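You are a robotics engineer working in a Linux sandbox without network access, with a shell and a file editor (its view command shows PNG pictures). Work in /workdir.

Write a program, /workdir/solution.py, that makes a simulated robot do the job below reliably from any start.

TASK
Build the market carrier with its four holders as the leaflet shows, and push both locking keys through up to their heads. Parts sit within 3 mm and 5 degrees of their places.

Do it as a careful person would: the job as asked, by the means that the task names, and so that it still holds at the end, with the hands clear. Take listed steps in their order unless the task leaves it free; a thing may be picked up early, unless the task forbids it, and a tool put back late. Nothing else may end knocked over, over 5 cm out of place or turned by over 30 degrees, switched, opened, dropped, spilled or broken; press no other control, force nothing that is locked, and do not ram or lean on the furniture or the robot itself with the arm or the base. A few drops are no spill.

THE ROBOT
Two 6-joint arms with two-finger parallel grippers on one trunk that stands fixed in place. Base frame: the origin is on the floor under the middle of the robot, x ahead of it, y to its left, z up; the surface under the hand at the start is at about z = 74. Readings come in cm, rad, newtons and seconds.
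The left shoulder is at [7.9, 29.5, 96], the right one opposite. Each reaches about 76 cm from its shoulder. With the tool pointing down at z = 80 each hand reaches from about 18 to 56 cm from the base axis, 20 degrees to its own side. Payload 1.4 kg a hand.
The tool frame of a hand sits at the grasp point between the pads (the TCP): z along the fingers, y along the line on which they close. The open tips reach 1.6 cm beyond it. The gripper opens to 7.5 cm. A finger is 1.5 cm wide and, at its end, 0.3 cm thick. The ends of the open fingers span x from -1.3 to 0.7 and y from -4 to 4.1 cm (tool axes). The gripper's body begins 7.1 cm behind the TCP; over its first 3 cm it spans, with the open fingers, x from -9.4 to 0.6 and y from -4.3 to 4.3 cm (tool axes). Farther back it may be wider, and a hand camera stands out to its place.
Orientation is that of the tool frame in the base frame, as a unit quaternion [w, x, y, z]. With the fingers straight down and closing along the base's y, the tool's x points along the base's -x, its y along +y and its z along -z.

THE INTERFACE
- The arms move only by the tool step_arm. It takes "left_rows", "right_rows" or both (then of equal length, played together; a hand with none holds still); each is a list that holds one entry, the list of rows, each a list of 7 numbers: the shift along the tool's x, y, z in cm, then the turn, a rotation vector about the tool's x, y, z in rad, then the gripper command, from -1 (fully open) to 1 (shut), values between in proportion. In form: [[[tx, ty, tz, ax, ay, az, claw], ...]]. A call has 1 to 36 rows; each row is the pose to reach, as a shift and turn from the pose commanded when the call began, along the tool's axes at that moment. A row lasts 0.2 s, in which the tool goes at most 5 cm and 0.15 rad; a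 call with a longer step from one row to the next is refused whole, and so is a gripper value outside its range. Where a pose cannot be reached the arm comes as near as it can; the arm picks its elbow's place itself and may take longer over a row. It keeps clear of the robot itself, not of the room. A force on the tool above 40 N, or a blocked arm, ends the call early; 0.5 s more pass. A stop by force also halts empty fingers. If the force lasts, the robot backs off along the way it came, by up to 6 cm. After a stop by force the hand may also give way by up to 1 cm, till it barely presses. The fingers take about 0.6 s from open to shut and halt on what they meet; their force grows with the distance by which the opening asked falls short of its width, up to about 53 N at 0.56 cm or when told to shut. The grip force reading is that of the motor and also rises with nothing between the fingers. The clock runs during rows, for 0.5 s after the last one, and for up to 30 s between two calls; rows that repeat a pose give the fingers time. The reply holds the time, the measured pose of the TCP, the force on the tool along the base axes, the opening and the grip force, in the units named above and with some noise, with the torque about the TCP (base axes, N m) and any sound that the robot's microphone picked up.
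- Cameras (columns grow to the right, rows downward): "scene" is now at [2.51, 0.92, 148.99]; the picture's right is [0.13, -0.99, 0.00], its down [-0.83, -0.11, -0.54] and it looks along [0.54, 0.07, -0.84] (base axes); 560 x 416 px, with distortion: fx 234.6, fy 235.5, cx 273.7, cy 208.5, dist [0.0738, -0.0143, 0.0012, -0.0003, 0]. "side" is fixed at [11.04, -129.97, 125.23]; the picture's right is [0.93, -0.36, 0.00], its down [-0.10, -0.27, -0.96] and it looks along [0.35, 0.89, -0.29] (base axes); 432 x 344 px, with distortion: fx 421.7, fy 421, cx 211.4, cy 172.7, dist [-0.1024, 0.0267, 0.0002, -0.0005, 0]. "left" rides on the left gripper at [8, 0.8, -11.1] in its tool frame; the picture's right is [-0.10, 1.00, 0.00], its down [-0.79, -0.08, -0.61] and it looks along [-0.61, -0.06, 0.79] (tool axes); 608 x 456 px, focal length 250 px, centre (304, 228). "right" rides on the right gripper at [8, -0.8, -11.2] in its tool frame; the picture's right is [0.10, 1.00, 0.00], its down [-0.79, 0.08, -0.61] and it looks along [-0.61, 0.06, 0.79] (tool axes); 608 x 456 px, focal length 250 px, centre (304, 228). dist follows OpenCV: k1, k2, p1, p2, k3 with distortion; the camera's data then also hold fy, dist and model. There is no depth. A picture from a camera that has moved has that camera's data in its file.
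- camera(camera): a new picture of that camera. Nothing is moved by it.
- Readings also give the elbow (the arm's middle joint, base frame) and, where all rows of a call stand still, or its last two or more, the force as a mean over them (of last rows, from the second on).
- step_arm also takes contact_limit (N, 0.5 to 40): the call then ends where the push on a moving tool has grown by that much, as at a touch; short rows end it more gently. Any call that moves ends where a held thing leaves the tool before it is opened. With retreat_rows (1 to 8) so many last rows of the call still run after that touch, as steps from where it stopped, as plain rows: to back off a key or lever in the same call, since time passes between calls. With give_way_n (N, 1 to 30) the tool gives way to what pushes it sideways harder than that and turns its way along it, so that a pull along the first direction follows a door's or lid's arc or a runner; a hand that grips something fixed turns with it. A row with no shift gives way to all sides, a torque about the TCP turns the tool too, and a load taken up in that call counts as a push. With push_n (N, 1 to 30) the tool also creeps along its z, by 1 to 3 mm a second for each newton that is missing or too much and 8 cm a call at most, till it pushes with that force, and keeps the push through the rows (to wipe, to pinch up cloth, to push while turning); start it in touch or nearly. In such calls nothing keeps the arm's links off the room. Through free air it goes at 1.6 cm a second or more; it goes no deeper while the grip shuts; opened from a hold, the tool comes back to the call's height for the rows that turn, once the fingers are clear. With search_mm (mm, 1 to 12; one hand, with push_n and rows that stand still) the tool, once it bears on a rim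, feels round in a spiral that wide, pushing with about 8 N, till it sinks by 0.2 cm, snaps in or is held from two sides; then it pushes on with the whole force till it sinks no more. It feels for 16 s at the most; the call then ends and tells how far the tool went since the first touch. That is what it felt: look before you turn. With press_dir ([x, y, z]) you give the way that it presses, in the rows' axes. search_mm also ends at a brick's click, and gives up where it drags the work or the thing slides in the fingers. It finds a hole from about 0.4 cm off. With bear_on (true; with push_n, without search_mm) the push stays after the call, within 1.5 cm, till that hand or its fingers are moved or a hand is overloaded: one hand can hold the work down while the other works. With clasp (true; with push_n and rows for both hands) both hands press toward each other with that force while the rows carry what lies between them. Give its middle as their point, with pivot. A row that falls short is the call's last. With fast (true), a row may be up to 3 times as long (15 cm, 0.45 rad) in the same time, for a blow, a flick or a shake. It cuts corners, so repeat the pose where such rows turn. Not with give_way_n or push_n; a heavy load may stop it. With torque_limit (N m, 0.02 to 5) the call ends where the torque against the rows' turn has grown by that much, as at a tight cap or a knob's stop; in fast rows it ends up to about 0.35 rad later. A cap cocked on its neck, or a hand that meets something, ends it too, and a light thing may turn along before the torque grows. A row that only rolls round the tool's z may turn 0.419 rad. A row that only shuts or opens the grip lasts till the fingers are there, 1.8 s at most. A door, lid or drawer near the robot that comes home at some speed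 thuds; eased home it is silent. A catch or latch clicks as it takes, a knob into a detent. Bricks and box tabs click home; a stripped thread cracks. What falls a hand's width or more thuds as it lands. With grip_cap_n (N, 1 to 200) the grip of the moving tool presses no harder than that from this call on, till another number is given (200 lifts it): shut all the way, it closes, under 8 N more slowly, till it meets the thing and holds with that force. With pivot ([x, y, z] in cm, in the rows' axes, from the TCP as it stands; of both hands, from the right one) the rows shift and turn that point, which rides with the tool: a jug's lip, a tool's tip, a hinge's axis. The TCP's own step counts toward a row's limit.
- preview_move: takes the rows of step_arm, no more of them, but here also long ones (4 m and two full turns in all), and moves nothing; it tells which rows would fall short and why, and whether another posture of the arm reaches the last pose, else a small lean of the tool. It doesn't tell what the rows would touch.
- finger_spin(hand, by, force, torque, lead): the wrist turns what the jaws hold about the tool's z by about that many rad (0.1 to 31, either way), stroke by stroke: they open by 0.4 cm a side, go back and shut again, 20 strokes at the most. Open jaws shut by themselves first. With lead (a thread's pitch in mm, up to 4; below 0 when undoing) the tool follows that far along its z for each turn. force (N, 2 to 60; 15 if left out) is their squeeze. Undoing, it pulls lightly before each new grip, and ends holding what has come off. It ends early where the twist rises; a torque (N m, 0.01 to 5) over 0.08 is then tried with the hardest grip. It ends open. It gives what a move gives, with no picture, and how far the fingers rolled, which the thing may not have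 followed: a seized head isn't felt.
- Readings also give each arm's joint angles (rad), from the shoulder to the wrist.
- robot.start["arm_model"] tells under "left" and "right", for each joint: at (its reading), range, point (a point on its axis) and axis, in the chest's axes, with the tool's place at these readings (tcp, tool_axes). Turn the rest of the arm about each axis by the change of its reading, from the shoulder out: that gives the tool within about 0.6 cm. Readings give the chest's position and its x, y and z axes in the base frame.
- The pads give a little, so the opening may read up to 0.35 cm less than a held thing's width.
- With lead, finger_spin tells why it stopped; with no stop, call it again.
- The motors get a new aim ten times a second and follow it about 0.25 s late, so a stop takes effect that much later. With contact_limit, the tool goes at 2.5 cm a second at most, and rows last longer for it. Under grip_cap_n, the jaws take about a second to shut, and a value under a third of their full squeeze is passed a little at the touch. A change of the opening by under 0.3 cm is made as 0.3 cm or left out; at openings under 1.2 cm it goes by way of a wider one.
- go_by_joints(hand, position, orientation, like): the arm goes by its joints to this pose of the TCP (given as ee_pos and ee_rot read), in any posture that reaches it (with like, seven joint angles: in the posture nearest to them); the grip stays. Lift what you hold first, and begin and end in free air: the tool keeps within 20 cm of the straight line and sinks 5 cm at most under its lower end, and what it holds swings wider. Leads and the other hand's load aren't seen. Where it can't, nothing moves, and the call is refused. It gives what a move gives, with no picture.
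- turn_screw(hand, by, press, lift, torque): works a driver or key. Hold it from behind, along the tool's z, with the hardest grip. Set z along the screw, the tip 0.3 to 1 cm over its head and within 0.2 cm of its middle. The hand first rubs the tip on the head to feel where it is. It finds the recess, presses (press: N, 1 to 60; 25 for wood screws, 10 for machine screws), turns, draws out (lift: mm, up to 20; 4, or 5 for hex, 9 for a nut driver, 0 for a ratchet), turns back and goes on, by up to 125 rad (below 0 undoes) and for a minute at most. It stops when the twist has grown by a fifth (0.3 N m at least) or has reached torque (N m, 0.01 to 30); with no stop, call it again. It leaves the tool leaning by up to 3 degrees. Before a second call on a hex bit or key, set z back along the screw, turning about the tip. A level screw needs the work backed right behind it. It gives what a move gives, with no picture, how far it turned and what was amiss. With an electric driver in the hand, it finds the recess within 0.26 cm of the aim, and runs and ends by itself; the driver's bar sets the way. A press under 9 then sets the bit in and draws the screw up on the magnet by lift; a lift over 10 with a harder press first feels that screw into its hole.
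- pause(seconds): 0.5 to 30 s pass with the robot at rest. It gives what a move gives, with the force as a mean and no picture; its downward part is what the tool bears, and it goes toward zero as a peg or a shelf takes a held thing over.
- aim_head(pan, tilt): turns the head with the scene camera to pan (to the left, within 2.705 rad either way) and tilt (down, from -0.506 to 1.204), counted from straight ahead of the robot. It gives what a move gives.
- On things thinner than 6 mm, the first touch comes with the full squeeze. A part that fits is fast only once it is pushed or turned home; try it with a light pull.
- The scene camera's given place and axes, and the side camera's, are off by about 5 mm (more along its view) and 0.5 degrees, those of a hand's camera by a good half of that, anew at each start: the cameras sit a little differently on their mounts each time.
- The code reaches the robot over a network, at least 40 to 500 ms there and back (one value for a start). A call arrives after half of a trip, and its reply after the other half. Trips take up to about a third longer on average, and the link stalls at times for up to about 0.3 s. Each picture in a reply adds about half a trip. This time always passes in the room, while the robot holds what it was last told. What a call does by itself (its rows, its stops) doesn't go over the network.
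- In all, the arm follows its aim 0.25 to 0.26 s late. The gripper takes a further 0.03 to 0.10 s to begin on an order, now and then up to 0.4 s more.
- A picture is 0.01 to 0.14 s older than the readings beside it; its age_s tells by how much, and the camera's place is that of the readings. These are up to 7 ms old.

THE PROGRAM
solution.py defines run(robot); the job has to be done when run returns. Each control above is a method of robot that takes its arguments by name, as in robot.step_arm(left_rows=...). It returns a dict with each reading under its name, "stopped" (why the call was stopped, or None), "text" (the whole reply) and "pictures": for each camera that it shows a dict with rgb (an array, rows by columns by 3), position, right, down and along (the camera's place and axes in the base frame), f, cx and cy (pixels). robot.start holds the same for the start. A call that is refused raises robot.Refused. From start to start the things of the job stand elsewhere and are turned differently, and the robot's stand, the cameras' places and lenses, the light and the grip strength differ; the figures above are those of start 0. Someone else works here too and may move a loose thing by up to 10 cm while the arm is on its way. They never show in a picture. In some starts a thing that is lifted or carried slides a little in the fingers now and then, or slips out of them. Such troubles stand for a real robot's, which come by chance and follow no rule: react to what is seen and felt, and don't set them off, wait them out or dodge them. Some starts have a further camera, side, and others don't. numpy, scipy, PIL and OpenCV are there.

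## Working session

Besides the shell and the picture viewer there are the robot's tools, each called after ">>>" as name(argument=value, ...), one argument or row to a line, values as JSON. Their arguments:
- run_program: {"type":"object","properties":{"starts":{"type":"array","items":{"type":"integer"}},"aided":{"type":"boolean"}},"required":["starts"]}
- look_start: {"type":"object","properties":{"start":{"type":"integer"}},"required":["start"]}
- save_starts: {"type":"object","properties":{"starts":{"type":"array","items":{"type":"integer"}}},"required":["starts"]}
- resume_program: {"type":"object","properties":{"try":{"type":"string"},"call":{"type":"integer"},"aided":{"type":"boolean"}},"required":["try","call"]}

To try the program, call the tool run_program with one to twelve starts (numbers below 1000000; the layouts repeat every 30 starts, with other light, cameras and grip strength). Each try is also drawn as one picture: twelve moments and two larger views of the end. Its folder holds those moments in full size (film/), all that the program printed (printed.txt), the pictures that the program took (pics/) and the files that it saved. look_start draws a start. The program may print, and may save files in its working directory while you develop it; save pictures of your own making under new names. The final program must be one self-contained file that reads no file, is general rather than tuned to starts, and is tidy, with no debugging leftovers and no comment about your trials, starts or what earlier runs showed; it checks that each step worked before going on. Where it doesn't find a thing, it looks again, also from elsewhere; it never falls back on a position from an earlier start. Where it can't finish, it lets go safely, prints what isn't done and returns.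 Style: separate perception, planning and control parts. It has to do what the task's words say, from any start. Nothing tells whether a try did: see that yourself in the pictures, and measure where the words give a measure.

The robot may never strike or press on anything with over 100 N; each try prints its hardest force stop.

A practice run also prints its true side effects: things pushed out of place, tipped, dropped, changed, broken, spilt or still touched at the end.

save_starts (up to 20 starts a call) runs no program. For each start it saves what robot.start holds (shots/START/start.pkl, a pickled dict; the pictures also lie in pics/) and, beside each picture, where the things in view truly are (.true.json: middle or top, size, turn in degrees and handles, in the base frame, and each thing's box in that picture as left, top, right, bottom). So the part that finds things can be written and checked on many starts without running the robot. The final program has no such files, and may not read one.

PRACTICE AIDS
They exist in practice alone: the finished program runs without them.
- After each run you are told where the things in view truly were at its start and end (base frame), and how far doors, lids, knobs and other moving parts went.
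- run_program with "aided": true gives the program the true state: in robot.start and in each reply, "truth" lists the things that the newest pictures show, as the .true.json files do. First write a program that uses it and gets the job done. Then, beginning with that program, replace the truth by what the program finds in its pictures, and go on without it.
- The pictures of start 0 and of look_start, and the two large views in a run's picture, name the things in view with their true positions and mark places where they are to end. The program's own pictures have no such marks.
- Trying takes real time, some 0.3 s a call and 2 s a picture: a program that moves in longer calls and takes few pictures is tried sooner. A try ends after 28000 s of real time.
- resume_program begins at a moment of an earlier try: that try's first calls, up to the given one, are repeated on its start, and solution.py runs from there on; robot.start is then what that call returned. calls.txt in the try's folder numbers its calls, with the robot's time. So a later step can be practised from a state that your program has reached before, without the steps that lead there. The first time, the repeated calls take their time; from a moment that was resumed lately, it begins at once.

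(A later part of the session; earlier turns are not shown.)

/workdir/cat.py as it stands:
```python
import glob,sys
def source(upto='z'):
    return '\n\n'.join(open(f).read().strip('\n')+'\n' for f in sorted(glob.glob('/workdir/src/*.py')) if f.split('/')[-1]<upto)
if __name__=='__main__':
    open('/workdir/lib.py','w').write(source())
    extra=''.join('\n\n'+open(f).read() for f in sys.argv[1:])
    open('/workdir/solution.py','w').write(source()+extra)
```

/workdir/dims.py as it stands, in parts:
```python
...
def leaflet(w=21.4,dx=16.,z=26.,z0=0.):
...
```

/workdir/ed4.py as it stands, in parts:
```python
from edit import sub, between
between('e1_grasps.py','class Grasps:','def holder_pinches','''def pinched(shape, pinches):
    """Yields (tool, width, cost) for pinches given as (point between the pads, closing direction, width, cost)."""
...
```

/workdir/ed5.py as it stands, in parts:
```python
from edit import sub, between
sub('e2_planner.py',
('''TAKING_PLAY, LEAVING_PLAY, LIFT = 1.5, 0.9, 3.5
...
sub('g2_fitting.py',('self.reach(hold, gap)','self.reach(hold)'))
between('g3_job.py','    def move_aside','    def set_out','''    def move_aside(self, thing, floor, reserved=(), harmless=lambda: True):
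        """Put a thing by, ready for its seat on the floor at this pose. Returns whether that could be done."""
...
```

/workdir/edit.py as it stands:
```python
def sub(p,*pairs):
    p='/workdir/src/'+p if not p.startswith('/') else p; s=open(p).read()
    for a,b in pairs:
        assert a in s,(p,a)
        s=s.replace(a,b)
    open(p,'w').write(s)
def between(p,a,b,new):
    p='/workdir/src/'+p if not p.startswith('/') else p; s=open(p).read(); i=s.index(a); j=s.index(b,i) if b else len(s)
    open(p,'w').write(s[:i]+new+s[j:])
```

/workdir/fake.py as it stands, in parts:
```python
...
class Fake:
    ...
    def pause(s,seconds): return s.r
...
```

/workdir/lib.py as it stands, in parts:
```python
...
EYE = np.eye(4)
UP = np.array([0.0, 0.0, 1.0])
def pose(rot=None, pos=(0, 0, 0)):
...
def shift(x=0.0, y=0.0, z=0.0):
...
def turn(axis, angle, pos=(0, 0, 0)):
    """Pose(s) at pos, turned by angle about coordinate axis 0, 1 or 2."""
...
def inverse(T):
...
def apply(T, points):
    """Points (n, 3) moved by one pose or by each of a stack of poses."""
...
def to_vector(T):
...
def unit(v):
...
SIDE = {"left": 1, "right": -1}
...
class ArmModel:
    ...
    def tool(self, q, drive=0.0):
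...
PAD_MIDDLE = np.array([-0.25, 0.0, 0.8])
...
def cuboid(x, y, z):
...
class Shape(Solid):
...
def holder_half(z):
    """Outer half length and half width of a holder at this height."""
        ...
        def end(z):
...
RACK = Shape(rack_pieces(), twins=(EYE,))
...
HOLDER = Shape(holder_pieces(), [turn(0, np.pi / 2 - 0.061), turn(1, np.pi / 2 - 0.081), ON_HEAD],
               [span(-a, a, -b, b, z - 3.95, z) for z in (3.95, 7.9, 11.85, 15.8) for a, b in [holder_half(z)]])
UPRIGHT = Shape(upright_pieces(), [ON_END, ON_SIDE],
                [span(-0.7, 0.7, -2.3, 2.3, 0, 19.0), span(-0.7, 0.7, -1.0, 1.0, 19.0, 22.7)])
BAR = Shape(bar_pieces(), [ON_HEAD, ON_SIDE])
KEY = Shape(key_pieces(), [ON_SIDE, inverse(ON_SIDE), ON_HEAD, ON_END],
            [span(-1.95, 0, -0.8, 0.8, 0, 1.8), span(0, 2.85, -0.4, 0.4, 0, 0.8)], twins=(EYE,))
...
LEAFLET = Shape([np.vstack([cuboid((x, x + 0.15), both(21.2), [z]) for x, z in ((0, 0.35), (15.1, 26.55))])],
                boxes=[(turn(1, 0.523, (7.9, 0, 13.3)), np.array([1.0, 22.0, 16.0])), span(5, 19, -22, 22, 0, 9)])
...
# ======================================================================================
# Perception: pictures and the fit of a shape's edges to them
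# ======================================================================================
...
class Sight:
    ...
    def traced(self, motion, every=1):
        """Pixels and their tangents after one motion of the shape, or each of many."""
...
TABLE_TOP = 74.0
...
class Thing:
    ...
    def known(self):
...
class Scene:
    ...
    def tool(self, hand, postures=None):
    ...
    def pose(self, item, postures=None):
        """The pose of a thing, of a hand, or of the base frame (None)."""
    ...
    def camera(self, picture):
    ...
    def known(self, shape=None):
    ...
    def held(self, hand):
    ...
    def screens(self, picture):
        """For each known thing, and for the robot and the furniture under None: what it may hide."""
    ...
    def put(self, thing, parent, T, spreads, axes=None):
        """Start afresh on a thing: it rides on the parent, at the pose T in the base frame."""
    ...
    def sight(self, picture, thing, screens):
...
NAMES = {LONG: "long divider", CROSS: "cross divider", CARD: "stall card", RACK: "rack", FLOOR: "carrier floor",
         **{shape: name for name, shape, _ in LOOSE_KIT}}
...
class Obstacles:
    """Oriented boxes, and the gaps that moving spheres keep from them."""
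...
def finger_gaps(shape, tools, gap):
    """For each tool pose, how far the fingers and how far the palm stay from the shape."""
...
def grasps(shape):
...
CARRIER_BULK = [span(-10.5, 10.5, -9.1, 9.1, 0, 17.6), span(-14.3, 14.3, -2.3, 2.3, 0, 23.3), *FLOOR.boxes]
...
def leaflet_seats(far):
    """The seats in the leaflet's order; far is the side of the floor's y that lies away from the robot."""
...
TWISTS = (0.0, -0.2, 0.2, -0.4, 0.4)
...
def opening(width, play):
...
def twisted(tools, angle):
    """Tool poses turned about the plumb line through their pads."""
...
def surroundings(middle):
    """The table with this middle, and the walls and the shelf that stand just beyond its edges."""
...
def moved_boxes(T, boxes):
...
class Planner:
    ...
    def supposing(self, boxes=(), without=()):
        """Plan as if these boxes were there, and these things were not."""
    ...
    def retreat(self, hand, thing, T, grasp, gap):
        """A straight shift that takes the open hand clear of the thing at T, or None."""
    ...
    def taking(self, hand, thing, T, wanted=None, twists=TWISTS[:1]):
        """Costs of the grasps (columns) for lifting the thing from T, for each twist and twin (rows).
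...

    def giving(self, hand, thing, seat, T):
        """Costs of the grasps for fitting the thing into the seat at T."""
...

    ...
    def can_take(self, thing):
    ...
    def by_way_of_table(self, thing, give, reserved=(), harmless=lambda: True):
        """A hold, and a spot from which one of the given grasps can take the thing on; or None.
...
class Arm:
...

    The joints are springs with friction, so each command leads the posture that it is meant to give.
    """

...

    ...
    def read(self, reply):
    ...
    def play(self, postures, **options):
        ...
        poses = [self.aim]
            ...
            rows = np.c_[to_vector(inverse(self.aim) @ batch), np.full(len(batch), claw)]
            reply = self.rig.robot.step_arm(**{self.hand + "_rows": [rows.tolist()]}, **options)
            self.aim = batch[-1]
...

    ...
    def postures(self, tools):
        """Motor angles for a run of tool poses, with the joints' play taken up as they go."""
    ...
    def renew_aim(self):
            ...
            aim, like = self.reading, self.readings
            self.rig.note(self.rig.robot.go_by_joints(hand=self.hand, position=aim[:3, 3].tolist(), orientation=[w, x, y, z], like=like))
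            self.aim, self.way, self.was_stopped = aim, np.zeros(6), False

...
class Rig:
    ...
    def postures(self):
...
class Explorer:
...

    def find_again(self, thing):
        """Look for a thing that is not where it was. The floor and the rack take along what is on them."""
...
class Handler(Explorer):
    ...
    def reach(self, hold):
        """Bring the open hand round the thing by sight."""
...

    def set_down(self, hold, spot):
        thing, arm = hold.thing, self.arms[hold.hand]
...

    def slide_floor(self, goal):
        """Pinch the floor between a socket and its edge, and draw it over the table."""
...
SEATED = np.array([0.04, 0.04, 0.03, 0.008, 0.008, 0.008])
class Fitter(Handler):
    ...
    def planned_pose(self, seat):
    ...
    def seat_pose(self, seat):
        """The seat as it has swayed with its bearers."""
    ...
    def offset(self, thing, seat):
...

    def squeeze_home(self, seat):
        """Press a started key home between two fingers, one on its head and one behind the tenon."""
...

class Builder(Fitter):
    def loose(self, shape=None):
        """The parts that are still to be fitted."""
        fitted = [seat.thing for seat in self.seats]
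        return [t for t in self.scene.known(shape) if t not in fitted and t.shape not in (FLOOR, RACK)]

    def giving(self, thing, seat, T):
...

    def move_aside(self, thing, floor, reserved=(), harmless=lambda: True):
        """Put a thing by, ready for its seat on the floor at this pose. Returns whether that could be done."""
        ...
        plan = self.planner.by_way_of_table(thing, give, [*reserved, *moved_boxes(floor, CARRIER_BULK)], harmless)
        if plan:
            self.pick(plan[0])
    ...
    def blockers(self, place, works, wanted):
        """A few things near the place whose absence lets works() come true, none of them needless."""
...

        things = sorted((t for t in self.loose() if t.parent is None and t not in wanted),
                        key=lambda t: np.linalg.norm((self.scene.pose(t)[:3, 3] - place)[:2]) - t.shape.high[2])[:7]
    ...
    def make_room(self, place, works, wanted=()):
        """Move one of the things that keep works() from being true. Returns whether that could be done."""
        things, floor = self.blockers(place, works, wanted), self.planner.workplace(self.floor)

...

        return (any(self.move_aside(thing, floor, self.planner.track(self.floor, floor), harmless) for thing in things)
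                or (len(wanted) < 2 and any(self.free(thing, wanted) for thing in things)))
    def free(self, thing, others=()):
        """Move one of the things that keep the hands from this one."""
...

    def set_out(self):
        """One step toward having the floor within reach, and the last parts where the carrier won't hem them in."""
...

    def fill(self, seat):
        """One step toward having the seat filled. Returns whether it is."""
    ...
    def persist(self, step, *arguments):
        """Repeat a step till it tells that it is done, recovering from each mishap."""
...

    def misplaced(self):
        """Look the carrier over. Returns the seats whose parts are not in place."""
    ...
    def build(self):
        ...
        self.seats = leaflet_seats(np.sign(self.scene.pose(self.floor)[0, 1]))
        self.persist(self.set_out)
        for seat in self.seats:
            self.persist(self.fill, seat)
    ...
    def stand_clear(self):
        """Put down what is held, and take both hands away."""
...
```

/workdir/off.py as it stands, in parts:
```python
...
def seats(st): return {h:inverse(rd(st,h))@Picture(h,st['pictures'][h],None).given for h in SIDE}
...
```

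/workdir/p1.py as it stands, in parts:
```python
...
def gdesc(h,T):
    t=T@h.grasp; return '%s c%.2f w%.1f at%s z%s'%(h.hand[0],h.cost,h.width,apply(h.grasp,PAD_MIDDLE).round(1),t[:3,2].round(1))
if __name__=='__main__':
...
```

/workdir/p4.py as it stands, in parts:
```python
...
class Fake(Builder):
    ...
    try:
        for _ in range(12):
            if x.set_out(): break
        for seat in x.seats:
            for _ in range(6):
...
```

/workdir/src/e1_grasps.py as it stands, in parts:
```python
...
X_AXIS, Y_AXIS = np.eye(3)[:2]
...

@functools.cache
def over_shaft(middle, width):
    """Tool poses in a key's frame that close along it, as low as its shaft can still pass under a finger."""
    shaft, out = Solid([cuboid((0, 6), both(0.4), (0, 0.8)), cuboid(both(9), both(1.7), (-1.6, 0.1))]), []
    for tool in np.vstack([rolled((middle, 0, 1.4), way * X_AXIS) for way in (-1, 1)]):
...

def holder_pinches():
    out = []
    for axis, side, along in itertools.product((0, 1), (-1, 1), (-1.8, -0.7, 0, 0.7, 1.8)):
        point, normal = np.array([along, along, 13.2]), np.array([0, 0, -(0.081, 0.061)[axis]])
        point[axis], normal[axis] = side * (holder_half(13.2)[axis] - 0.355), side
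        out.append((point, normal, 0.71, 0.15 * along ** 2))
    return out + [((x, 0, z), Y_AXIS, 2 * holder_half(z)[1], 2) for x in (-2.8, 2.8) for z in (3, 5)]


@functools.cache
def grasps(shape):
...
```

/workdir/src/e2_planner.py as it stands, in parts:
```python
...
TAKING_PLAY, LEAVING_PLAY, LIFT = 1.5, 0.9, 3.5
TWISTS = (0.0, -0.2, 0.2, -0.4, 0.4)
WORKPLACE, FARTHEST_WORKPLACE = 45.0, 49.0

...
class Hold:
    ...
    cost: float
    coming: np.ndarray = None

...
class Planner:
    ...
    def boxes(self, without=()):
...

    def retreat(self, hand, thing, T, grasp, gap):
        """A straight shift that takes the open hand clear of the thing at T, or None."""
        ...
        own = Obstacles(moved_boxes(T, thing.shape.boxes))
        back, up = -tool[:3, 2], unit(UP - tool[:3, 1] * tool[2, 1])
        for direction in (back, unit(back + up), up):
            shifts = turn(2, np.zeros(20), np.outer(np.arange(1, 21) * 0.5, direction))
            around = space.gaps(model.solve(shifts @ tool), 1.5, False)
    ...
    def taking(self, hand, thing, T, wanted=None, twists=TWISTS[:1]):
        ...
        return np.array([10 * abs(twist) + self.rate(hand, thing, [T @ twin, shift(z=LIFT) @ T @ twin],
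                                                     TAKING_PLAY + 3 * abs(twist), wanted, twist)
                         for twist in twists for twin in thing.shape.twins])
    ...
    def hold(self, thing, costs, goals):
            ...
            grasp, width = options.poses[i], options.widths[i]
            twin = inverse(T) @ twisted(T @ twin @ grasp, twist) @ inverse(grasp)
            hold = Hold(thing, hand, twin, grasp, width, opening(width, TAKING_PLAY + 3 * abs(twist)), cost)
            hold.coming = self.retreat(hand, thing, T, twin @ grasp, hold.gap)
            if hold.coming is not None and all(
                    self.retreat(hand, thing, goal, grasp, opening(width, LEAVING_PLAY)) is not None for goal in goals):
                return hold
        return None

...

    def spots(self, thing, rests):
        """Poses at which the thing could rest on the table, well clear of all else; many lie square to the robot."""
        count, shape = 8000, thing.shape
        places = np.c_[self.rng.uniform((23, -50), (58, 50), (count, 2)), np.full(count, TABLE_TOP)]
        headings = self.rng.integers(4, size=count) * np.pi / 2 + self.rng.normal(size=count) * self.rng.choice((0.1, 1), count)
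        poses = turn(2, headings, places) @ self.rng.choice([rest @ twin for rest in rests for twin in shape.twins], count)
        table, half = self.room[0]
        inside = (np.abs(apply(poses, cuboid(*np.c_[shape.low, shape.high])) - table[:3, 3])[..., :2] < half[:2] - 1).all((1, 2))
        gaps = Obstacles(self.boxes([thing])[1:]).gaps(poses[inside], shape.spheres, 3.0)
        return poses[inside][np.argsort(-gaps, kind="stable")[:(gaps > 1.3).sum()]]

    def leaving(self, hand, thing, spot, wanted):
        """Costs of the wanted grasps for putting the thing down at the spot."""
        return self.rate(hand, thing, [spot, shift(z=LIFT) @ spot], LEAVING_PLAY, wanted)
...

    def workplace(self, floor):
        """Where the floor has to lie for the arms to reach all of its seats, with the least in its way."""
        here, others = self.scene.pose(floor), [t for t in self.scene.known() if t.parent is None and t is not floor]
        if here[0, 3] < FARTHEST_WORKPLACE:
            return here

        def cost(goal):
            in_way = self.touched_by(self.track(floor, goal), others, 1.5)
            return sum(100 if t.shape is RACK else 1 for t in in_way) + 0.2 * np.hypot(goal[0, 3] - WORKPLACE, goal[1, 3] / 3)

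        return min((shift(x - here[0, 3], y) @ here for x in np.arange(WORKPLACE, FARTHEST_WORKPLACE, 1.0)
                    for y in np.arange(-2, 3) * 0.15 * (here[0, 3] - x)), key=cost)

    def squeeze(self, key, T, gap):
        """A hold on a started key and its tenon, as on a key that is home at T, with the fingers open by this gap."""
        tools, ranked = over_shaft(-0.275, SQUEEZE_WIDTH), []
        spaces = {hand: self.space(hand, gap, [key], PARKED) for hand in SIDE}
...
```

```bash
cd /workdir && cat > p7.py <<'EOF'
from p4 import *
x=Fake(14); sc=x.scene; pl=x.planner
t=min(sc.known(HOLDER),key=lambda t:-sc.pose(t)[0,3])
for o in sc.known(HOLDER):
    if o is not t: sc.put(o,None,shift(200),SEATED)
G=grasps(HOLDER); T=sc.pose(t)
c=pl.taking('left',t,T,None,TWISTS)
for row,i in zip(*np.nonzero(c<np.inf)):
    tw,twin=list(itertools.product(TWISTS,HOLDER.twins))[row]; tool=twisted(T@twin@G.poses[i],tw); gap=opening(G.widths[i],1.5+3*abs(tw))
    print(tw,apply(G.poses[i],PAD_MIDDLE).round(1),G.poses[i,:3,2].round(1),tool[:3,2].round(1),'c%.1f'%c[row,i],[round(float(finger_gaps(HOLDER,(inverse(T)@tool)[None],g)[0][0]),2) for g in (gap,gap+1,gap+2)],pl.retreat('left',t,T,inverse(T)@tool,gap) is not None)
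print(sorted({(tuple(apply(P,PAD_MIDDLE).round(1).tolist()),round(float(P[2,2]),1)) for P in G.poses if P[2,2]>-.6}))
EOF
python3 p7.py
```

```text
0.2 [-4.2 -1.8 13.2] [ 0.  -1.  -0.3] [ 0.9 -0.4 -0.3] c2.3 [0.07, 0.23, 0.13] False
0.2 [-4.2 -0.7 13.2] [ 0.  -0.9 -0.5] [ 0.8 -0.4 -0.5] c3.0 [0.25, 0.6, 0.73] False
0.2 [ 4.2  0.7 13.2] [-0.   0.9 -0.5] [ 0.8 -0.4 -0.5] c3.0 [0.25, 0.6, 0.73] False
0.2 [ 4.2  1.8 13.2] [-0.   1.  -0.3] [ 0.9 -0.4 -0.3] c2.3 [0.07, 0.23, 0.13] False
-0.4 [ 1.8  3.5 13.2] [ 0.9 -0.  -0.5] [ 0.8  0.4 -0.5] c4.6 [-0.36, -0.4, -0.08] False
-0.4 [-1.8 -3.5 13.2] [-0.9  0.  -0.5] [ 0.8  0.4 -0.5] c4.6 [-0.36, -0.4, -0.08] False
0.4 [-4.2 -1.8 13.2] [ 0.  -1.  -0.3] [ 0.9 -0.2 -0.3] c4.3 [-0.48, -0.18, -0.09] False
0.4 [-4.2 -1.8 13.2] [ 0.  -0.9 -0.5] [ 0.8 -0.2 -0.5] c4.5 [0.11, 0.46, 0.67] False
0.4 [-4.2 -0.7 13.2] [ 0.  -0.9 -0.5] [ 0.8 -0.2 -0.5] c4.4 [0.01, 0.34, 0.19] False
0.4 [ 4.2  0.7 13.2] [-0.   0.9 -0.5] [ 0.8 -0.2 -0.5] c4.4 [0.01, 0.34, 0.19] False
0.4 [ 4.2  1.8 13.2] [-0.   1.  -0.3] [ 0.9 -0.2 -0.3] c4.3 [-0.48, -0.18, -0.09] False
0.4 [ 4.2  1.8 13.2] [-0.   0.9 -0.5] [ 0.8 -0.2 -0.5] c4.5 [0.11, 0.46, 0.67] False
[((-4.2, -1.8, 13.2), -0.5), ((-4.2, -1.8, 13.2), -0.3), ((-4.2, -0.7, 13.2), -0.5), ((-2.8, 0.0, 3.0), -0.5), ((-2.8, 0.0, 3.0), -0.3), ((-2.8, 0.0, 3.0), -0.0), ((-2.8, 0.0, 3.0), 0.3), ((-2.8, 0.0, 3.0), 0.5), ((-2.8, 0.0, 3.0), 0.7), ((-2.8, 0.0, 3.0), 0.9), ((-2.8, 0.0, 3.0), 1.0), ((-2.8, 0.0, 5.0), -0.5), ((-2.8, 0.0, 5.0), -0.3), ((-2.8, 0.0, 5.0), -0.0), ((-2.8, 0.0, 5.0), 0.3), ((-2.8, 0.0, 5.0), 0.5), ((-2.8, 0.0, 5.0), 0.7), ((-2.8, 0.0, 5.0), 0.9), ((-2.8, 0.0, 5.0), 1.0), ((-1.8, -3.5, 13.2), -0.5), ((-1.8, 3.5, 13.2), -0.5), ((-0.7, 3.5, 13.2), -0.5), ((0.0, -3.5, 13.2), -0.5), ((0.0, 3.5, 13.2), -0.5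), ((0.7, -3.5, 13.2), -0.5), ((1.8, -3.5, 13.2), -0.5), ((1.8, 3.5, 13.2), -0.5), ((2.8, 0.0, 3.0), -0.5), ((2.8, 0.0, 3.0), -0.3), ((2.8, 0.0, 3.0), 0.0), ((2.8, 0.0, 3.0), 0.3), ((2.8, 0.0, 3.0), 0.5), ((2.8, 0.0, 3.0), 0.7), ((2.8, 0.0, 3.0), 0.9), ((2.8, 0.0, 3.0), 1.0), ((2.8, 0.0, 5.0), -0.5), ((2.8, 0.0, 5.0), -0.3), ((2.8, 0.0, 5.0), 0.0), ((2.8, 0.0, 5.0), 0.3), ((2.8, 0.0, 5.0), 0.5), ((2.8, 0.0, 5.0), 0.7), ((2.8, 0.0, 5.0), 0.9), ((2.8, 0.0, 5.0), 1.0), ((4.2, 0.7, 13.2), -0.5), ((4.2, 1.8, 13.2), -0.5), ((4.2, 1.8, 13.2), -0.3)]
```

```bash
cd /workdir && cat > ed6.py <<'EOF'
from edit import sub, between
sub('e2_planner.py',
('''    def retreat(self, hand, thing, T, grasp, gap):''','''    def retreat(self, hand, thing, T, grasp, gap, twist=0.0):'''),
('''        back, up = -tool[:3, 2], unit(UP - tool[:3, 1] * tool[2, 1])
''','''        back, up = -tool[:3, 2], unit(UP - tool[:3, 1] * tool[2, 1])
        tool = twisted(tool, twist)
'''),
('''            twin = inverse(T) @ twisted(T @ twin @ grasp, twist) @ inverse(grasp)
            hold = Hold(thing, hand, twin, grasp, width, opening(width, TAKING_PLAY + 3 * abs(twist)), cost)
            hold.coming = self.retreat(hand, thing, T, twin @ grasp, hold.gap)
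            if hold.coming is not None and all(
                    self.retreat(hand, thing, goal, grasp, opening(width, LEAVING_PLAY)) is not None for goal in goals):
                return hold
''','''            gap = opening(width, TAKING_PLAY + 6 * abs(twist))
            coming = self.retreat(hand, thing, T @ twin, grasp, gap, twist)
            if coming is not None and all(
                    self.retreat(hand, thing, goal, grasp, opening(width, LEAVING_PLAY)) is not None for goal in goals):
                twin = inverse(T) @ twisted(T @ twin @ grasp, twist) @ inverse(grasp)
                return Hold(thing, hand, twin, grasp, width, gap, cost, coming)
'''),
('TAKING_PLAY + 3 * abs(twist)','TAKING_PLAY + 6 * abs(twist)'),('coming: np.ndarray = None','coming: np.ndarray'),
('WORKPLACE, FARTHEST_WORKPLACE = 45.0, 49.0','WORKPLACE, FORECOURT = 45.0, 19.5'))
between('e2_planner.py','    def spots(self','    def leaving','''    def spots(self, thing, rests):
        """Poses at which the thing could rest on the table, well clear of all else; many lie square to the robot."""
        count, shape = 8000, thing.shape
        places = np.c_[self.rng.uniform((23, -50), (58, 50), (count, 2)), np.full(count, TABLE_TOP)]
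        headings = self.rng.integers(4, size=count) * np.pi / 2 + self.rng.normal(size=count) * self.rng.choice((0.05, 1), count)
        poses = turn(2, headings, places) @ self.rng.choice([rest @ twin for rest in rests for twin in shape.twins], count)
        table, half = self.room[0]
        corners = (apply(poses, cuboid(*np.c_[shape.low, shape.high])) - table[:3, 3])[..., :2]
        poses[:, :2, 3] += np.maximum(1 - half[:2] - corners.min(1), 0) + np.minimum(half[:2] - 1 - corners.max(1), 0)
        gaps = Obstacles(self.boxes([thing])[1:]).gaps(poses, shape.spheres, 3.0)
        return poses[np.argsort(-gaps, kind="stable")[:(gaps > 1.3).sum()]]

''')
between('e2_planner.py','    def workplace(self','    def squeeze','''    def workplace(self, floor):
        """Where the floor has to lie for the arms to reach all of its seats; some table stays free before it."""
        here, others = self.scene.pose(floor), [t for t in self.scene.known() if t.parent is None and t is not floor]
        table, half = self.room[0]
        nearest = max(WORKPLACE, table[0, 3] - half[0] + FORECOURT)
        if here[0, 3] < nearest + 4:
            return here

        def cost(goal):
            in_way = self.touched_by(self.track(floor, goal), others, 1.5)
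            return sum(100 if t.shape is RACK else 1 for t in in_way) + 0.3 * np.hypot(goal[0, 3] - nearest, goal[1, 3] / 3)

        return min((shift(x - here[0, 3], y) @ here for x in nearest + np.arange(3)
                    for y in np.arange(-2, 3) * 0.15 * (here[0, 3] - x)), key=cost)

''')
between('e1_grasps.py','def holder_pinches','''

@functools.cache
def grasps''','''def holder_pinches():
    """On one wall from above, or round the foot near one end."""
    out = []
    spots = [(along, 13.2) for along in (-1.8, -0.7, 0, 0.7, 1.8)] + [(-1.8, 13.8), (1.8, 13.8)]
    for axis, side, (along, z) in itertools.product((0, 1), (-1, 1), spots):
        point, normal = np.array([along, along, z]), np.array([0, 0, -(0.081, 0.061)[axis]])
        point[axis], normal[axis] = side * (holder_half(z)[axis] - 0.355), side
        out.append((point, normal, 0.71, 0.15 * along ** 2 + z - 13.2))
    return out + [((x, 0, z), Y_AXIS, 2 * holder_half(z)[1], 2) for x in (-2.8, 2.8) for z in (3, 5)]
''')
EOF
python3 ed6.py && python3 cat.py && { (time python3 p4.py 0 2 3 9) > v/o1.txt 2>&1 & (time python3 p4.py 12 14 20 26) > v/o2.txt 2>&1; wait; cat v/o1.txt v/o2.txt | grep -v '^user\|^sys\|^$' | sed -E 's/(blo|div|hol|upr)[lr][01]\.[0-9]; //g'; }
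```

```text
0 [59. -3.] MOVE bar [42. -5.] > [ 33. -43.] up1 r w3.4 c1.1; SLIDE [51. -2.] r0.3; TROUBLE the long divider's seat is out of reach
2 [41.  8.] MOVE key [19. 14.] > [ 23. -40.] up1 r w1.6 c5.6 tw; blol2.5; MOVE holder [48. 42.] > [24. 43.] up1 l w0.7 c0.5; barl1.8; MOVE key [ 23. -40.] > [ 54. -42.] up1 r w1.9 c1.0; keyr1.8; sql0.6; MOVE key [19. 22.] > [38. 39.] up1 l w1.9 c5.0 tw; keyl1.5; sqr0.7; carl0.8
3 [52.  1.] MOVE bar [37.  3.] > [ 28. -38.] up1 r w3.4 c1.2; SLIDE [45. -0.] l0.3; MOVE holder [45. 41.] > [32. 33.] up1 l w0.7 c0.5; barr2.3; MOVE key [28. 17.] > [53. 39.] up1 l w1.6 c1.2; keyl1.3; sql0.6; MOVE key [ 29. -19.] > [ 35. -49.] up1 r w1.9 c0.9; keyr1.4; sqr0.6; carr1.1
9 [52.  8.] MOVE bar [36.  6.] > [ 40. -46.] up1 r w3.4 c1.6; SLIDE [45.  6.] l0.3; barr1.8; MOVE key [29.  3.] > [37. 34.] up1 l w1.9 c1.1; keyl1.4; sql0.6; keyl2.1; sqr0.7; carr0.9
real	0m21.948s
12 [45.  6.] blol2.2; barl2.6; keyl1.5; sql0.6; MOVE key [ 22. -12.] > [28. 42.] up1 l w1.9 c1.1; keyl1.6; sqr0.7; carl0.8
14 [56. -4.] MOVE bar [41. -4.] > [32.  9.] up1 r w3.4 c1.3; SLIDE [50. -3.] r0.3; MOVE holder [52. 19.] > [37. 33.] up1 l w0.7 c0.5; MOVE block [67. 17.] > [57. 18.] up1 l w5.3 c4.9 tw; divr2.0; MOVE holder [77. 41.] > [53. 27.] up1 l w0.7 c5.2 tw; barr1.7; keyl1.3; sql0.7; MOVE key [ 33. -29.] > [33.  9.] up1 r w1.6 c1.3; keyr1.4; sqr0.6; carr2.0
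20 [56.  7.] MOVE bar [40.  7.] > [ 45. -46.] up1 r w3.4 c1.3; SLIDE [49.  5.] l0.3; MOVE holder [66. 29.] > [37. 33.] up1 l w0.7 c0.7; blol2.3; MOVE divider [ 55. -23.] > [ 34. -28.] up1 r w0.8 c0.7; divr2.3; MOVE holder [66. 49.] > [53. 32.] up1 l w0.7 c0.5; barr2.0; keyl1.3; sql0.6; keyr1.8; sqr0.7; carr1.5
26 [46.  3.] MOVE block [34. 31.] > [24. 37.] up1 l w4.4 c4.9 tw; MOVE holder [35. 53.] > [50. 47.] up1 l w0.7 c0.5; barl2.6; keyl1.3; sql0.6; keyr1.8; sqr0.7; carl0.9
real	0m19.059s
```

```bash
cd /workdir && cat > ed7.py <<'EOF'
from edit import sub, between
between('e2_planner.py','    def workplace(self','    def squeeze','''    def workplaces(self, floor):
        """Poses of the floor at which the arms reach all of its seats: the best, and one that leaves room before it."""
        here, others = self.scene.pose(floor), [t for t in self.scene.known() if t.parent is None and t is not floor]
        table, half = self.room[0]

        def cost(goal):
            in_way = self.touched_by(self.track(floor, goal), others, 1.5)
            return sum(100 if t.shape is RACK else 1 for t in in_way) + 0.3 * (goal[0, 3] + abs(goal[1, 3]) / 3)

        for nearest in (WORKPLACE, max(WORKPLACE, table[0, 3] - half[0] + FORECOURT)):
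            if here[0, 3] > nearest + 3:
                yield min((shift(x - here[0, 3], y) @ here for x in nearest + np.arange(3)
                           for y in np.arange(-2, 3) * 0.15 * (here[0, 3] - x)), key=cost)

''')
between('g3_job.py','    def set_out','    def fill','''    def draw_in(self):
        """One step toward having the floor within reach. Returns whether nothing more can be done for that."""
        for goal in self.planner.workplaces(self.floor):
            self.destination = goal
            in_way = self.planner.touched_by(self.planner.track(self.floor, goal), self.on_table(), 1.5)
            if not in_way:
                self.slide_floor(goal)
                break
            thing = max(in_way, key=lambda t: t.shape.radius)
            if self.move_aside(thing) or self.free(thing):
                return False
        self.destination = None
        return True

    def set_out(self):
        """One step toward having the last parts where the carrier won't hem them in. Returns whether they are."""
        with self.planner.supposing(moved_boxes(self.scene.pose(self.floor), CARRIER_BULK), self.loose()):
            hemmed = [t for t in self.on_table() if t.shape in (UPRIGHT, BAR, KEY) and not self.planner.can_take(t)]
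        return not any(self.move_aside(thing) for thing in hemmed)

''')
between('g3_job.py','    def move_aside','        if plan:','''    def move_aside(self, thing, harmless=lambda: True):
        """Put a thing out of the carrier's way, ready for its seat. Returns whether that could be done."""
        floor = self.scene.pose(self.floor) if self.destination is None else self.destination
        seat = next(seat for seat in self.seats if seat.shape is thing.shape and seat.thing is None)
        with self.planner.supposing(without=self.loose()):
            give = {hand: np.minimum(costs, 6) for hand, costs in self.giving(thing, seat, floor @ seat.place).items()}
        reserved = self.planner.track(self.floor, floor) + moved_boxes(floor, CARRIER_BULK)
        plan = self.planner.by_way_of_table(thing, give, reserved, harmless)
''')
sub('g3_job.py',('''class Builder(Fitter):
''','''class Builder(Fitter):
    """Works through the leaflet. Destination is where the floor is yet to be slid to."""

    destination = None

'''),('''    def giving(self''','''    def on_table(self):
        return [t for t in self.loose() if t.parent is None]

    def giving(self'''),
('t for t in self.loose() if t.parent is None and t not in wanted','t for t in self.on_table() if t not in wanted'),
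('things, floor = self.blockers(place, works, wanted), self.planner.workplace(self.floor)','things = self.blockers(place, works, wanted)'),
('self.move_aside(thing, floor, self.planner.track(self.floor, floor), harmless)','self.move_aside(thing, harmless)'),
('''        self.persist(self.set_out)
''','''        self.persist(self.draw_in)
        self.persist(self.set_out)
'''))
for f in ('p4.py',):
    sub('/workdir/'+f,('''        for _ in range(12):
            if x.set_out(): break
''','''        for st in (x.draw_in,x.set_out):
            for _ in range(12):
                if st(): break
'''))
EOF
python3 ed7.py && python3 cat.py && { (time python3 p4.py 0 2 3 9) > v/o1.txt 2>&1 & (time python3 p4.py 12 14 20 26) > v/o2.txt 2>&1; wait; cat v/o1.txt v/o2.txt | grep -v '^user\|^sys\|^$' | sed -E 's/(blo|div|hol|upr|key|sq|car)[lr][01]\.[0-9];? ?//g'; }
cat > dev.py <<'EOF'
import pickle,time,traceback,os,base64,zlib
np.set_printoptions(suppress=True,linewidth=200,precision=2)
LOG=[]; NP=[0]; CUR={}
class Spy:
    def __init__(s,r): s.r=r; s.start=r.start; s.Refused=r.Refused; s.truth=r.start.get('truth'); s.t=0; s.n=0
    def __getattr__(s,k):
        def f(**kw):
            rep=getattr(s.r,k)(**kw); s.n+=1
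            if rep.get('truth'): s.truth=rep['truth']
            s.t=rep.get('t',s.t)
            if k in('step_arm','go_by_joints'):
                extra={a:b for a,b in rep.items() if not a.startswith(('left_','right_','chest','head')) and 'allow a turn' not in a and a not in('t','text','pictures','truth','stopped')}
                if extra or rep['stopped']: say('    !',s.n,rep['stopped'],extra)
            return rep
        return f
def say(*a):
    with open('trace.txt','a') as f: print(*a,file=f)
def overlay(sc,pic,name):
    s=2; im=cv2.resize(pic.rgb[:,:,::-1],None,fx=s,fy=s,interpolation=cv2.INTER_CUBIC); im=np.uint8(255*(im/255)**.75); scr=sc.screens(pic)
    for t in sc.known():
        si=sc.sight(pic,t,scr)
        for u in si.traced(EYE)[0]: cv2.circle(im,tuple(np.int32(((u+.5)*s-.5)*16)),14,(0,255,0) if t in pic.fits else (255,0,255),-1,cv2.LINE_AA,4)
    cv2.imwrite(name,im,[cv2.IMWRITE_JPEG_QUALITY,80])
def hook(cls,name,before=None,after=None):
    f=getattr(cls,name)
    def g(s,*a,**k):
        if before: before(s,*a,**k)
        r=f(s,*a,**k)
        if after: after(s,r,*a,**k)
        return r
    setattr(cls,name,g)
def fmt(T):
    v=to_vector(T); return '[%.1f %.1f %.1f|%.1f %.1f %.1f]'%(*v[:3]*10,*np.degrees(v[3:]))
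def state(x,tag,force=False):
    if 'seat' not in CUR: return say('    %s #%d'%(tag,x.rig.robot.n))
    h,seat=CUR['hold'],CUR['seat']; arm=x.arms[h.hand]
    if not h.thing.known: return
    say('    %s #%d'%(tag,x.rig.robot.n),fmt(x.offset(h.thing,seat)),'sway%s'%((x.seat_pose(seat)-x.planned_pose(seat))[:3,3]@x.planned_pose(seat)[:3,:3]*10).round(1) if seat.bearers else '','F%s'%arm.force.round() if force else '')
def a_look(x,pic,cam):
    if x.planner.unexplored: return
    NP[0]+=1; overlay(x.scene,pic,'o%03d.jpg'%NP[0]); th=x.scene.held('left') or x.scene.held('right') or (CUR['hold'].thing if 'hold' in CUR else None)
    g=lambda t:'%d/%d'%(pic.fits[t].hits,pic.fits[t].count) if t in pic.fits else 'MISS' if t in pic.misses else '-'
    state(x,'o%d%s %s fl %s'%(NP[0],cam[0],g(th) if th else '',g(x.floor))+''.join(' !'+t.name.split()[-1][:3]+'*'*int(t.missed) for t in pic.misses))
def b_reach(x,hold):
    CUR.pop('seat',None); CUR['hold']=hold; T=hold.tool(x.scene.pose(hold.thing))
    say('REACH #%d t%.0f'%(x.rig.robot.n,x.rig.robot.t),hold.thing.name,T[:3,3].round(1),hold.hand,'c%.2f w%.1f'%(hold.cost,hold.width),apply(hold.grasp,PAD_MIDDLE).round(1),'z',T[:3,2].round(1))
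def a_reach(x,r,hold): say('    at',fmt(shift(*-PAD_MIDDLE)@inverse(hold.tool(x.scene.pose(hold.thing)))@x.arms[hold.hand].tool()@shift(*PAD_MIDDLE)))
def a_pick(x,r,hold): say('    held',fmt(inverse(shift(*PAD_MIDDLE))@hold.thing.local@hold.grasp@shift(*PAD_MIDDLE)),'gap',x.arms[hold.hand].gap)
def b_insert(x,hold,seat): CUR.update(hold=hold,seat=seat,tries=0); say('  INSERT',seat.place[:3,3].round(1),'z',(x.seat_pose(seat)@hold.grasp)[:3,2].round(1))
def truth_of(x,thing):
    m=apply(x.scene.pose(thing),thing.shape.middle); c=[t for t in x.rig.robot.truth or [] if np.linalg.norm(m-t['centre'])<2.5 and t['name'].split()[-1]==thing.name.split()[-1]]
    return (c[0]['centre'],c[0]['yaw'],c[0]['tilt'],c[0]['foot_top_z']) if c else ()
def a_insert(x,r,hold,seat): say('  DONE',hold.thing.name,'tries',CUR['tries'],'short %.2f'%seat.short,*truth_of(x,hold.thing)); CUR.pop('seat')
def b_go_in(x,*a): CUR['tries']+=1; say('   try',CUR['tries'])
def a_play(arm,r,*a,**k): LOG.append((arm.rig.robot.n,arm.hand,arm.command,arm.q,arm.way,arm.force,arm.gap,getattr(arm.rig.scene.held(arm.hand),'name',None)))
def snap(x):
    sc=x.scene; ix=lambda t:t if t is None or t in SIDE else sc.things.index(t)
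    return dict(arms={h:dict({k:v for k,v in vars(a).items() if k not in('rig','friction')},fr=vars(a.friction)) for h,a in x.arms.items()},
        models={h:(m.nominal_seat,m.errors) for h,m in sc.arms.items()},head=sc.head,cov=sc.covariance,things=[(ix(t.parent),t.local) for t in sc.things],
        table=x.stock.table,leaflet=x.stock.leaflet,seats=[(ix(s.thing),s.short) for s in x.seats],n=x.rig.robot.n)
def save(x):
    if x.hold is None and x.seats and x.rig.robot.n!=CUR.get('saved'): CUR['saved']=x.rig.robot.n; pickle.dump(snap(x),open('s%04d.pkl'%x.rig.robot.n,'wb'))
def restore(robot,d):
    spy=Spy(robot); spy.start=dict(robot.start,pictures={h:robot.camera(camera=h)['pictures'][h] for h in SIDE}); spy.n=d['n']+2
    if 'left_ee_pos' not in spy.start: spy.start.update({k:v for k,v in robot.pause(seconds=.5).items() if k!='pictures'}); spy.n+=1
    x=Builder(spy); sc=x.scene; th=lambda i:i if i is None or i in SIDE else sc.things[i]
    for h,a in x.arms.items():
        v=dict(d['arms'][h]); vars(a.friction).update(v.pop('fr')); vars(a).update(v); sc.arms[h].nominal_seat,sc.arms[h].errors=d['models'][h]
    sc.head,sc.covariance,sc.postures=d['head'],d['cov'],x.rig.postures()
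    for t,(p,l) in zip(sc.things,d['things']): t.parent,t.local=th(p),l
    x.stock.table,x.stock.leaflet=d['table'],d['leaflet']; sc.furniture=[(LEAFLET,d['leaflet'],.3)]
    x.planner.room=surroundings(d['table'])+moved_boxes(d['leaflet'],LEAFLET.boxes); x.planner.unexplored=[]
    x.seats=leaflet_seats(np.sign(sc.pose(x.floor)[0,1]))
    for s,(t,short) in zip(x.seats,d['seats']): s.thing,s.short=th(t),short
    return x
hook(Explorer,'look',after=a_look); hook(Handler,'reach',b_reach,a_reach); hook(Handler,'pick',after=a_pick); hook(Fitter,'insert',b_insert,a_insert); hook(Fitter,'go_in',b_go_in)
hook(Fitter,'work_in',lambda x,*a:state(x,'start'),lambda x,r,*a:state(x,'worked %s'%r,True)); hook(Arm,'play',after=a_play)
hook(Handler,'set_down',lambda x,h,s:say('  SET',s[:3,3].round(1),'up%.0f'%s[2,2])); hook(Handler,'slide_floor',lambda x,g:say('SLIDE',g[:3,3].round(1)))
hook(Fitter,'squeeze_home',lambda x,s:say('SQUEEZE short %.2f'%s.short),lambda x,r,s:say('  DONE squeeze short %.2f'%s.short,'gaps',[round(l[6],2) for l in LOG[-6:]],*truth_of(x,s.thing)))
hook(Explorer,'find_again',lambda x,t:say('FIND #%d'%x.rig.robot.n,t.name,x.scene.pose(t)[:3,3].round(1)),lambda x,r,t:say('  FOUND',x.scene.pose(t)[:3,3].round(1),'up%.1f'%x.scene.pose(t)[2,2]))
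hook(Builder,'recover',lambda x:(CUR.pop('seat',None),say('RECOVER #%d'%x.rig.robot.n)))
hook(Builder,'misplaced',after=lambda x,r:say('FINAL',[NAMES[s.shape] for s in r],*[NAMES[s.shape].split()[-1][:3]+fmt(inverse(x.planned_pose(s))@x.scene.pose(s.thing)) for s in x.seats[12:]]))
for m in ('fill','draw_in','finish'): hook(Builder,m,lambda x,*a:save(x))
_print=print
def print(*a,**k):
    _print(*a,**k)
    if not k: say('>>',*a)
_run=run
def run(robot):
    spy=Spy(robot)
    try: _run(spy)
    finally: pickle.dump(LOG,open('log.pkl','wb')); print('calls',spy.n,'t',spy.t)
EOF
cat > rs.py <<'EOF'
# python3 rs.py RUNDIR CALL [main.py]: a solution that goes on from a snapshot
import sys,base64,zlib,glob,cat
d=glob.glob('/workdir/runs/%s*'%sys.argv[1])[0]; blob=base64.b64encode(zlib.compress(open('%s/s%04d.pkl'%(d,int(sys.argv[2])),'rb').read())).decode()
main=open(sys.argv[3]).read() if len(sys.argv)>3 else '''
def main(x):
    for seat in x.seats: x.persist(x.fill,seat)
    x.persist(x.finish)
'''
open('/workdir/lib.py','w').write(cat.source())
open('/workdir/solution.py','w').write(cat.source()+'\n\n'+open('/workdir/dev.py').read()+main+'''
BLOB=%r
def run(robot):
    x=restore(robot,pickle.loads(zlib.decompress(base64.b64decode(BLOB))))
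    try: main(x)
    except Trouble as e: print('GAVE UP',e)
    finally: pickle.dump(LOG,open('log.pkl','wb'))
    x.stand_clear()
'''%blob)
print(d)
EOF
python3 cat.py dev.py && python3 -c "import solution"
```

```text
0 [59. -3.] MOVE bar [42. -5.] > [ 33. -37.] up1 r w3.4 c1.2; MOVE key [ 36. -15.] > [34. 44.] up1 l w1.6 c1.6; MOVE key [35.  4.] > [ 40. -50.] up1 r w1.9 c1.5; SLIDE [47. -6.] r0.3; MOVE holder [73. 37.] > [53. 32.] up1 l w0.7 c1.2; barr2.1; MOVE key [34. 44.] > [ 33. -23.] up1 l w1.9 c1.1; 
2 [41.  8.] MOVE key [19. 14.] > [ 23. -40.] up1 r w1.6 c5.6 tw; blol2.5; MOVE holder [48. 42.] > [24. 43.] up1 l w0.7 c0.5; barl1.8; MOVE key [ 23. -40.] > [ 54. -42.] up1 r w1.9 c1.0; MOVE key [19. 22.] > [38. 39.] up1 l w1.9 c5.0 tw; 
3 [52.  1.] MOVE bar [37.  3.] > [ 28. -38.] up1 r w3.4 c1.2; SLIDE [45. -0.] l0.3; MOVE holder [45. 41.] > [32. 33.] up1 l w0.7 c0.5; barr2.3; MOVE key [28. 17.] > [53. 39.] up1 l w1.6 c1.2; MOVE key [ 29. -19.] > [ 35. -49.] up1 r w1.9 c0.9; 
9 [52.  8.] MOVE bar [36.  6.] > [ 40. -46.] up1 r w3.4 c1.6; SLIDE [45.  6.] l0.3; barr1.8; MOVE key [29.  3.] > [37. 34.] up1 l w1.9 c1.1; keyl2.1; 
real	0m26.945s
12 [45.  6.] blol2.2; barl2.6; MOVE key [ 22. -12.] > [28. 42.] up1 l w1.9 c1.1; 
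14 [56. -4.] MOVE bar [41. -4.] > [ 45. -49.] up1 r w3.4 c1.2; MOVE key [ 35. -10.] > [44. 42.] up1 l w1.9 c0.8; SLIDE [45. -2.] r0.3; MOVE holder [52. 19.] > [35. 20.] up1 l w0.7 c0.5; MOVE block [67. 17.] > [34. 33.] up1 l w5.3 c5.1 tw; MOVE holder [77. 41.] > [53. 22.] up1 l w0.7 c5.2 tw; barr1.6; MOVE key [ 33. -29.] > [ 32. -49.] up1 r w1.6 c1.1; 
20 [56.  7.] MOVE bar [40.  7.] > [ 45. -46.] up1 r w3.4 c1.3; MOVE key [35. 11.] > [42. 42.] up1 l w1.9 c0.9; SLIDE [45.  4.] l0.3; MOVE holder [66. 29.] > [35. 50.] up1 l w0.7 c0.6; blol2.3; MOVE holder [66. 49.] > [53. 27.] up1 l w0.7 c0.5; barr1.7; 
26 [46.  3.] MOVE block [34. 31.] > [24. 37.] up1 l w4.4 c4.9 tw; MOVE holder [35. 53.] > [50. 47.] up1 l w0.7 c0.5; barl2.6; 
real	0m18.262s
```

```bash
cd /workdir && ls src && wc -l src/*.py dev.py solution.py && ls runs | tail -5
```

```text
a_geometry.py
b_arm.py
c0_shape.py
c1_kit.py
d0_vision.py
d1_scene.py
d2_finder.py
d3_stock.py
e0_collision.py
e1_grasps.py
e1b_seats.py
e2_planner.py
f0_arm.py
g0_survey.py
g1_handling.py
g2_fitting.py
g3_job.py
   118 src/a_geometry.py
   175 src/b_arm.py
    97 src/c0_shape.py
   164 src/c1_kit.py
   216 src/d0_vision.py
   236 src/d1_scene.py
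   155 src/d2_finder.py
    78 src/d3_stock.py
   140 src/e0_collision.py
    83 src/e1_grasps.py
   127 src/e1b_seats.py
   331 src/e2_planner.py
   211 src/f0_arm.py
   121 src/g0_survey.py
   122 src/g1_handling.py
   158 src/g2_fitting.py
   221 src/g3_job.py
    92 dev.py
  2873 solution.py
  5718 total
020_start12
021_start12
021_start3
021_start9
022_start12
```

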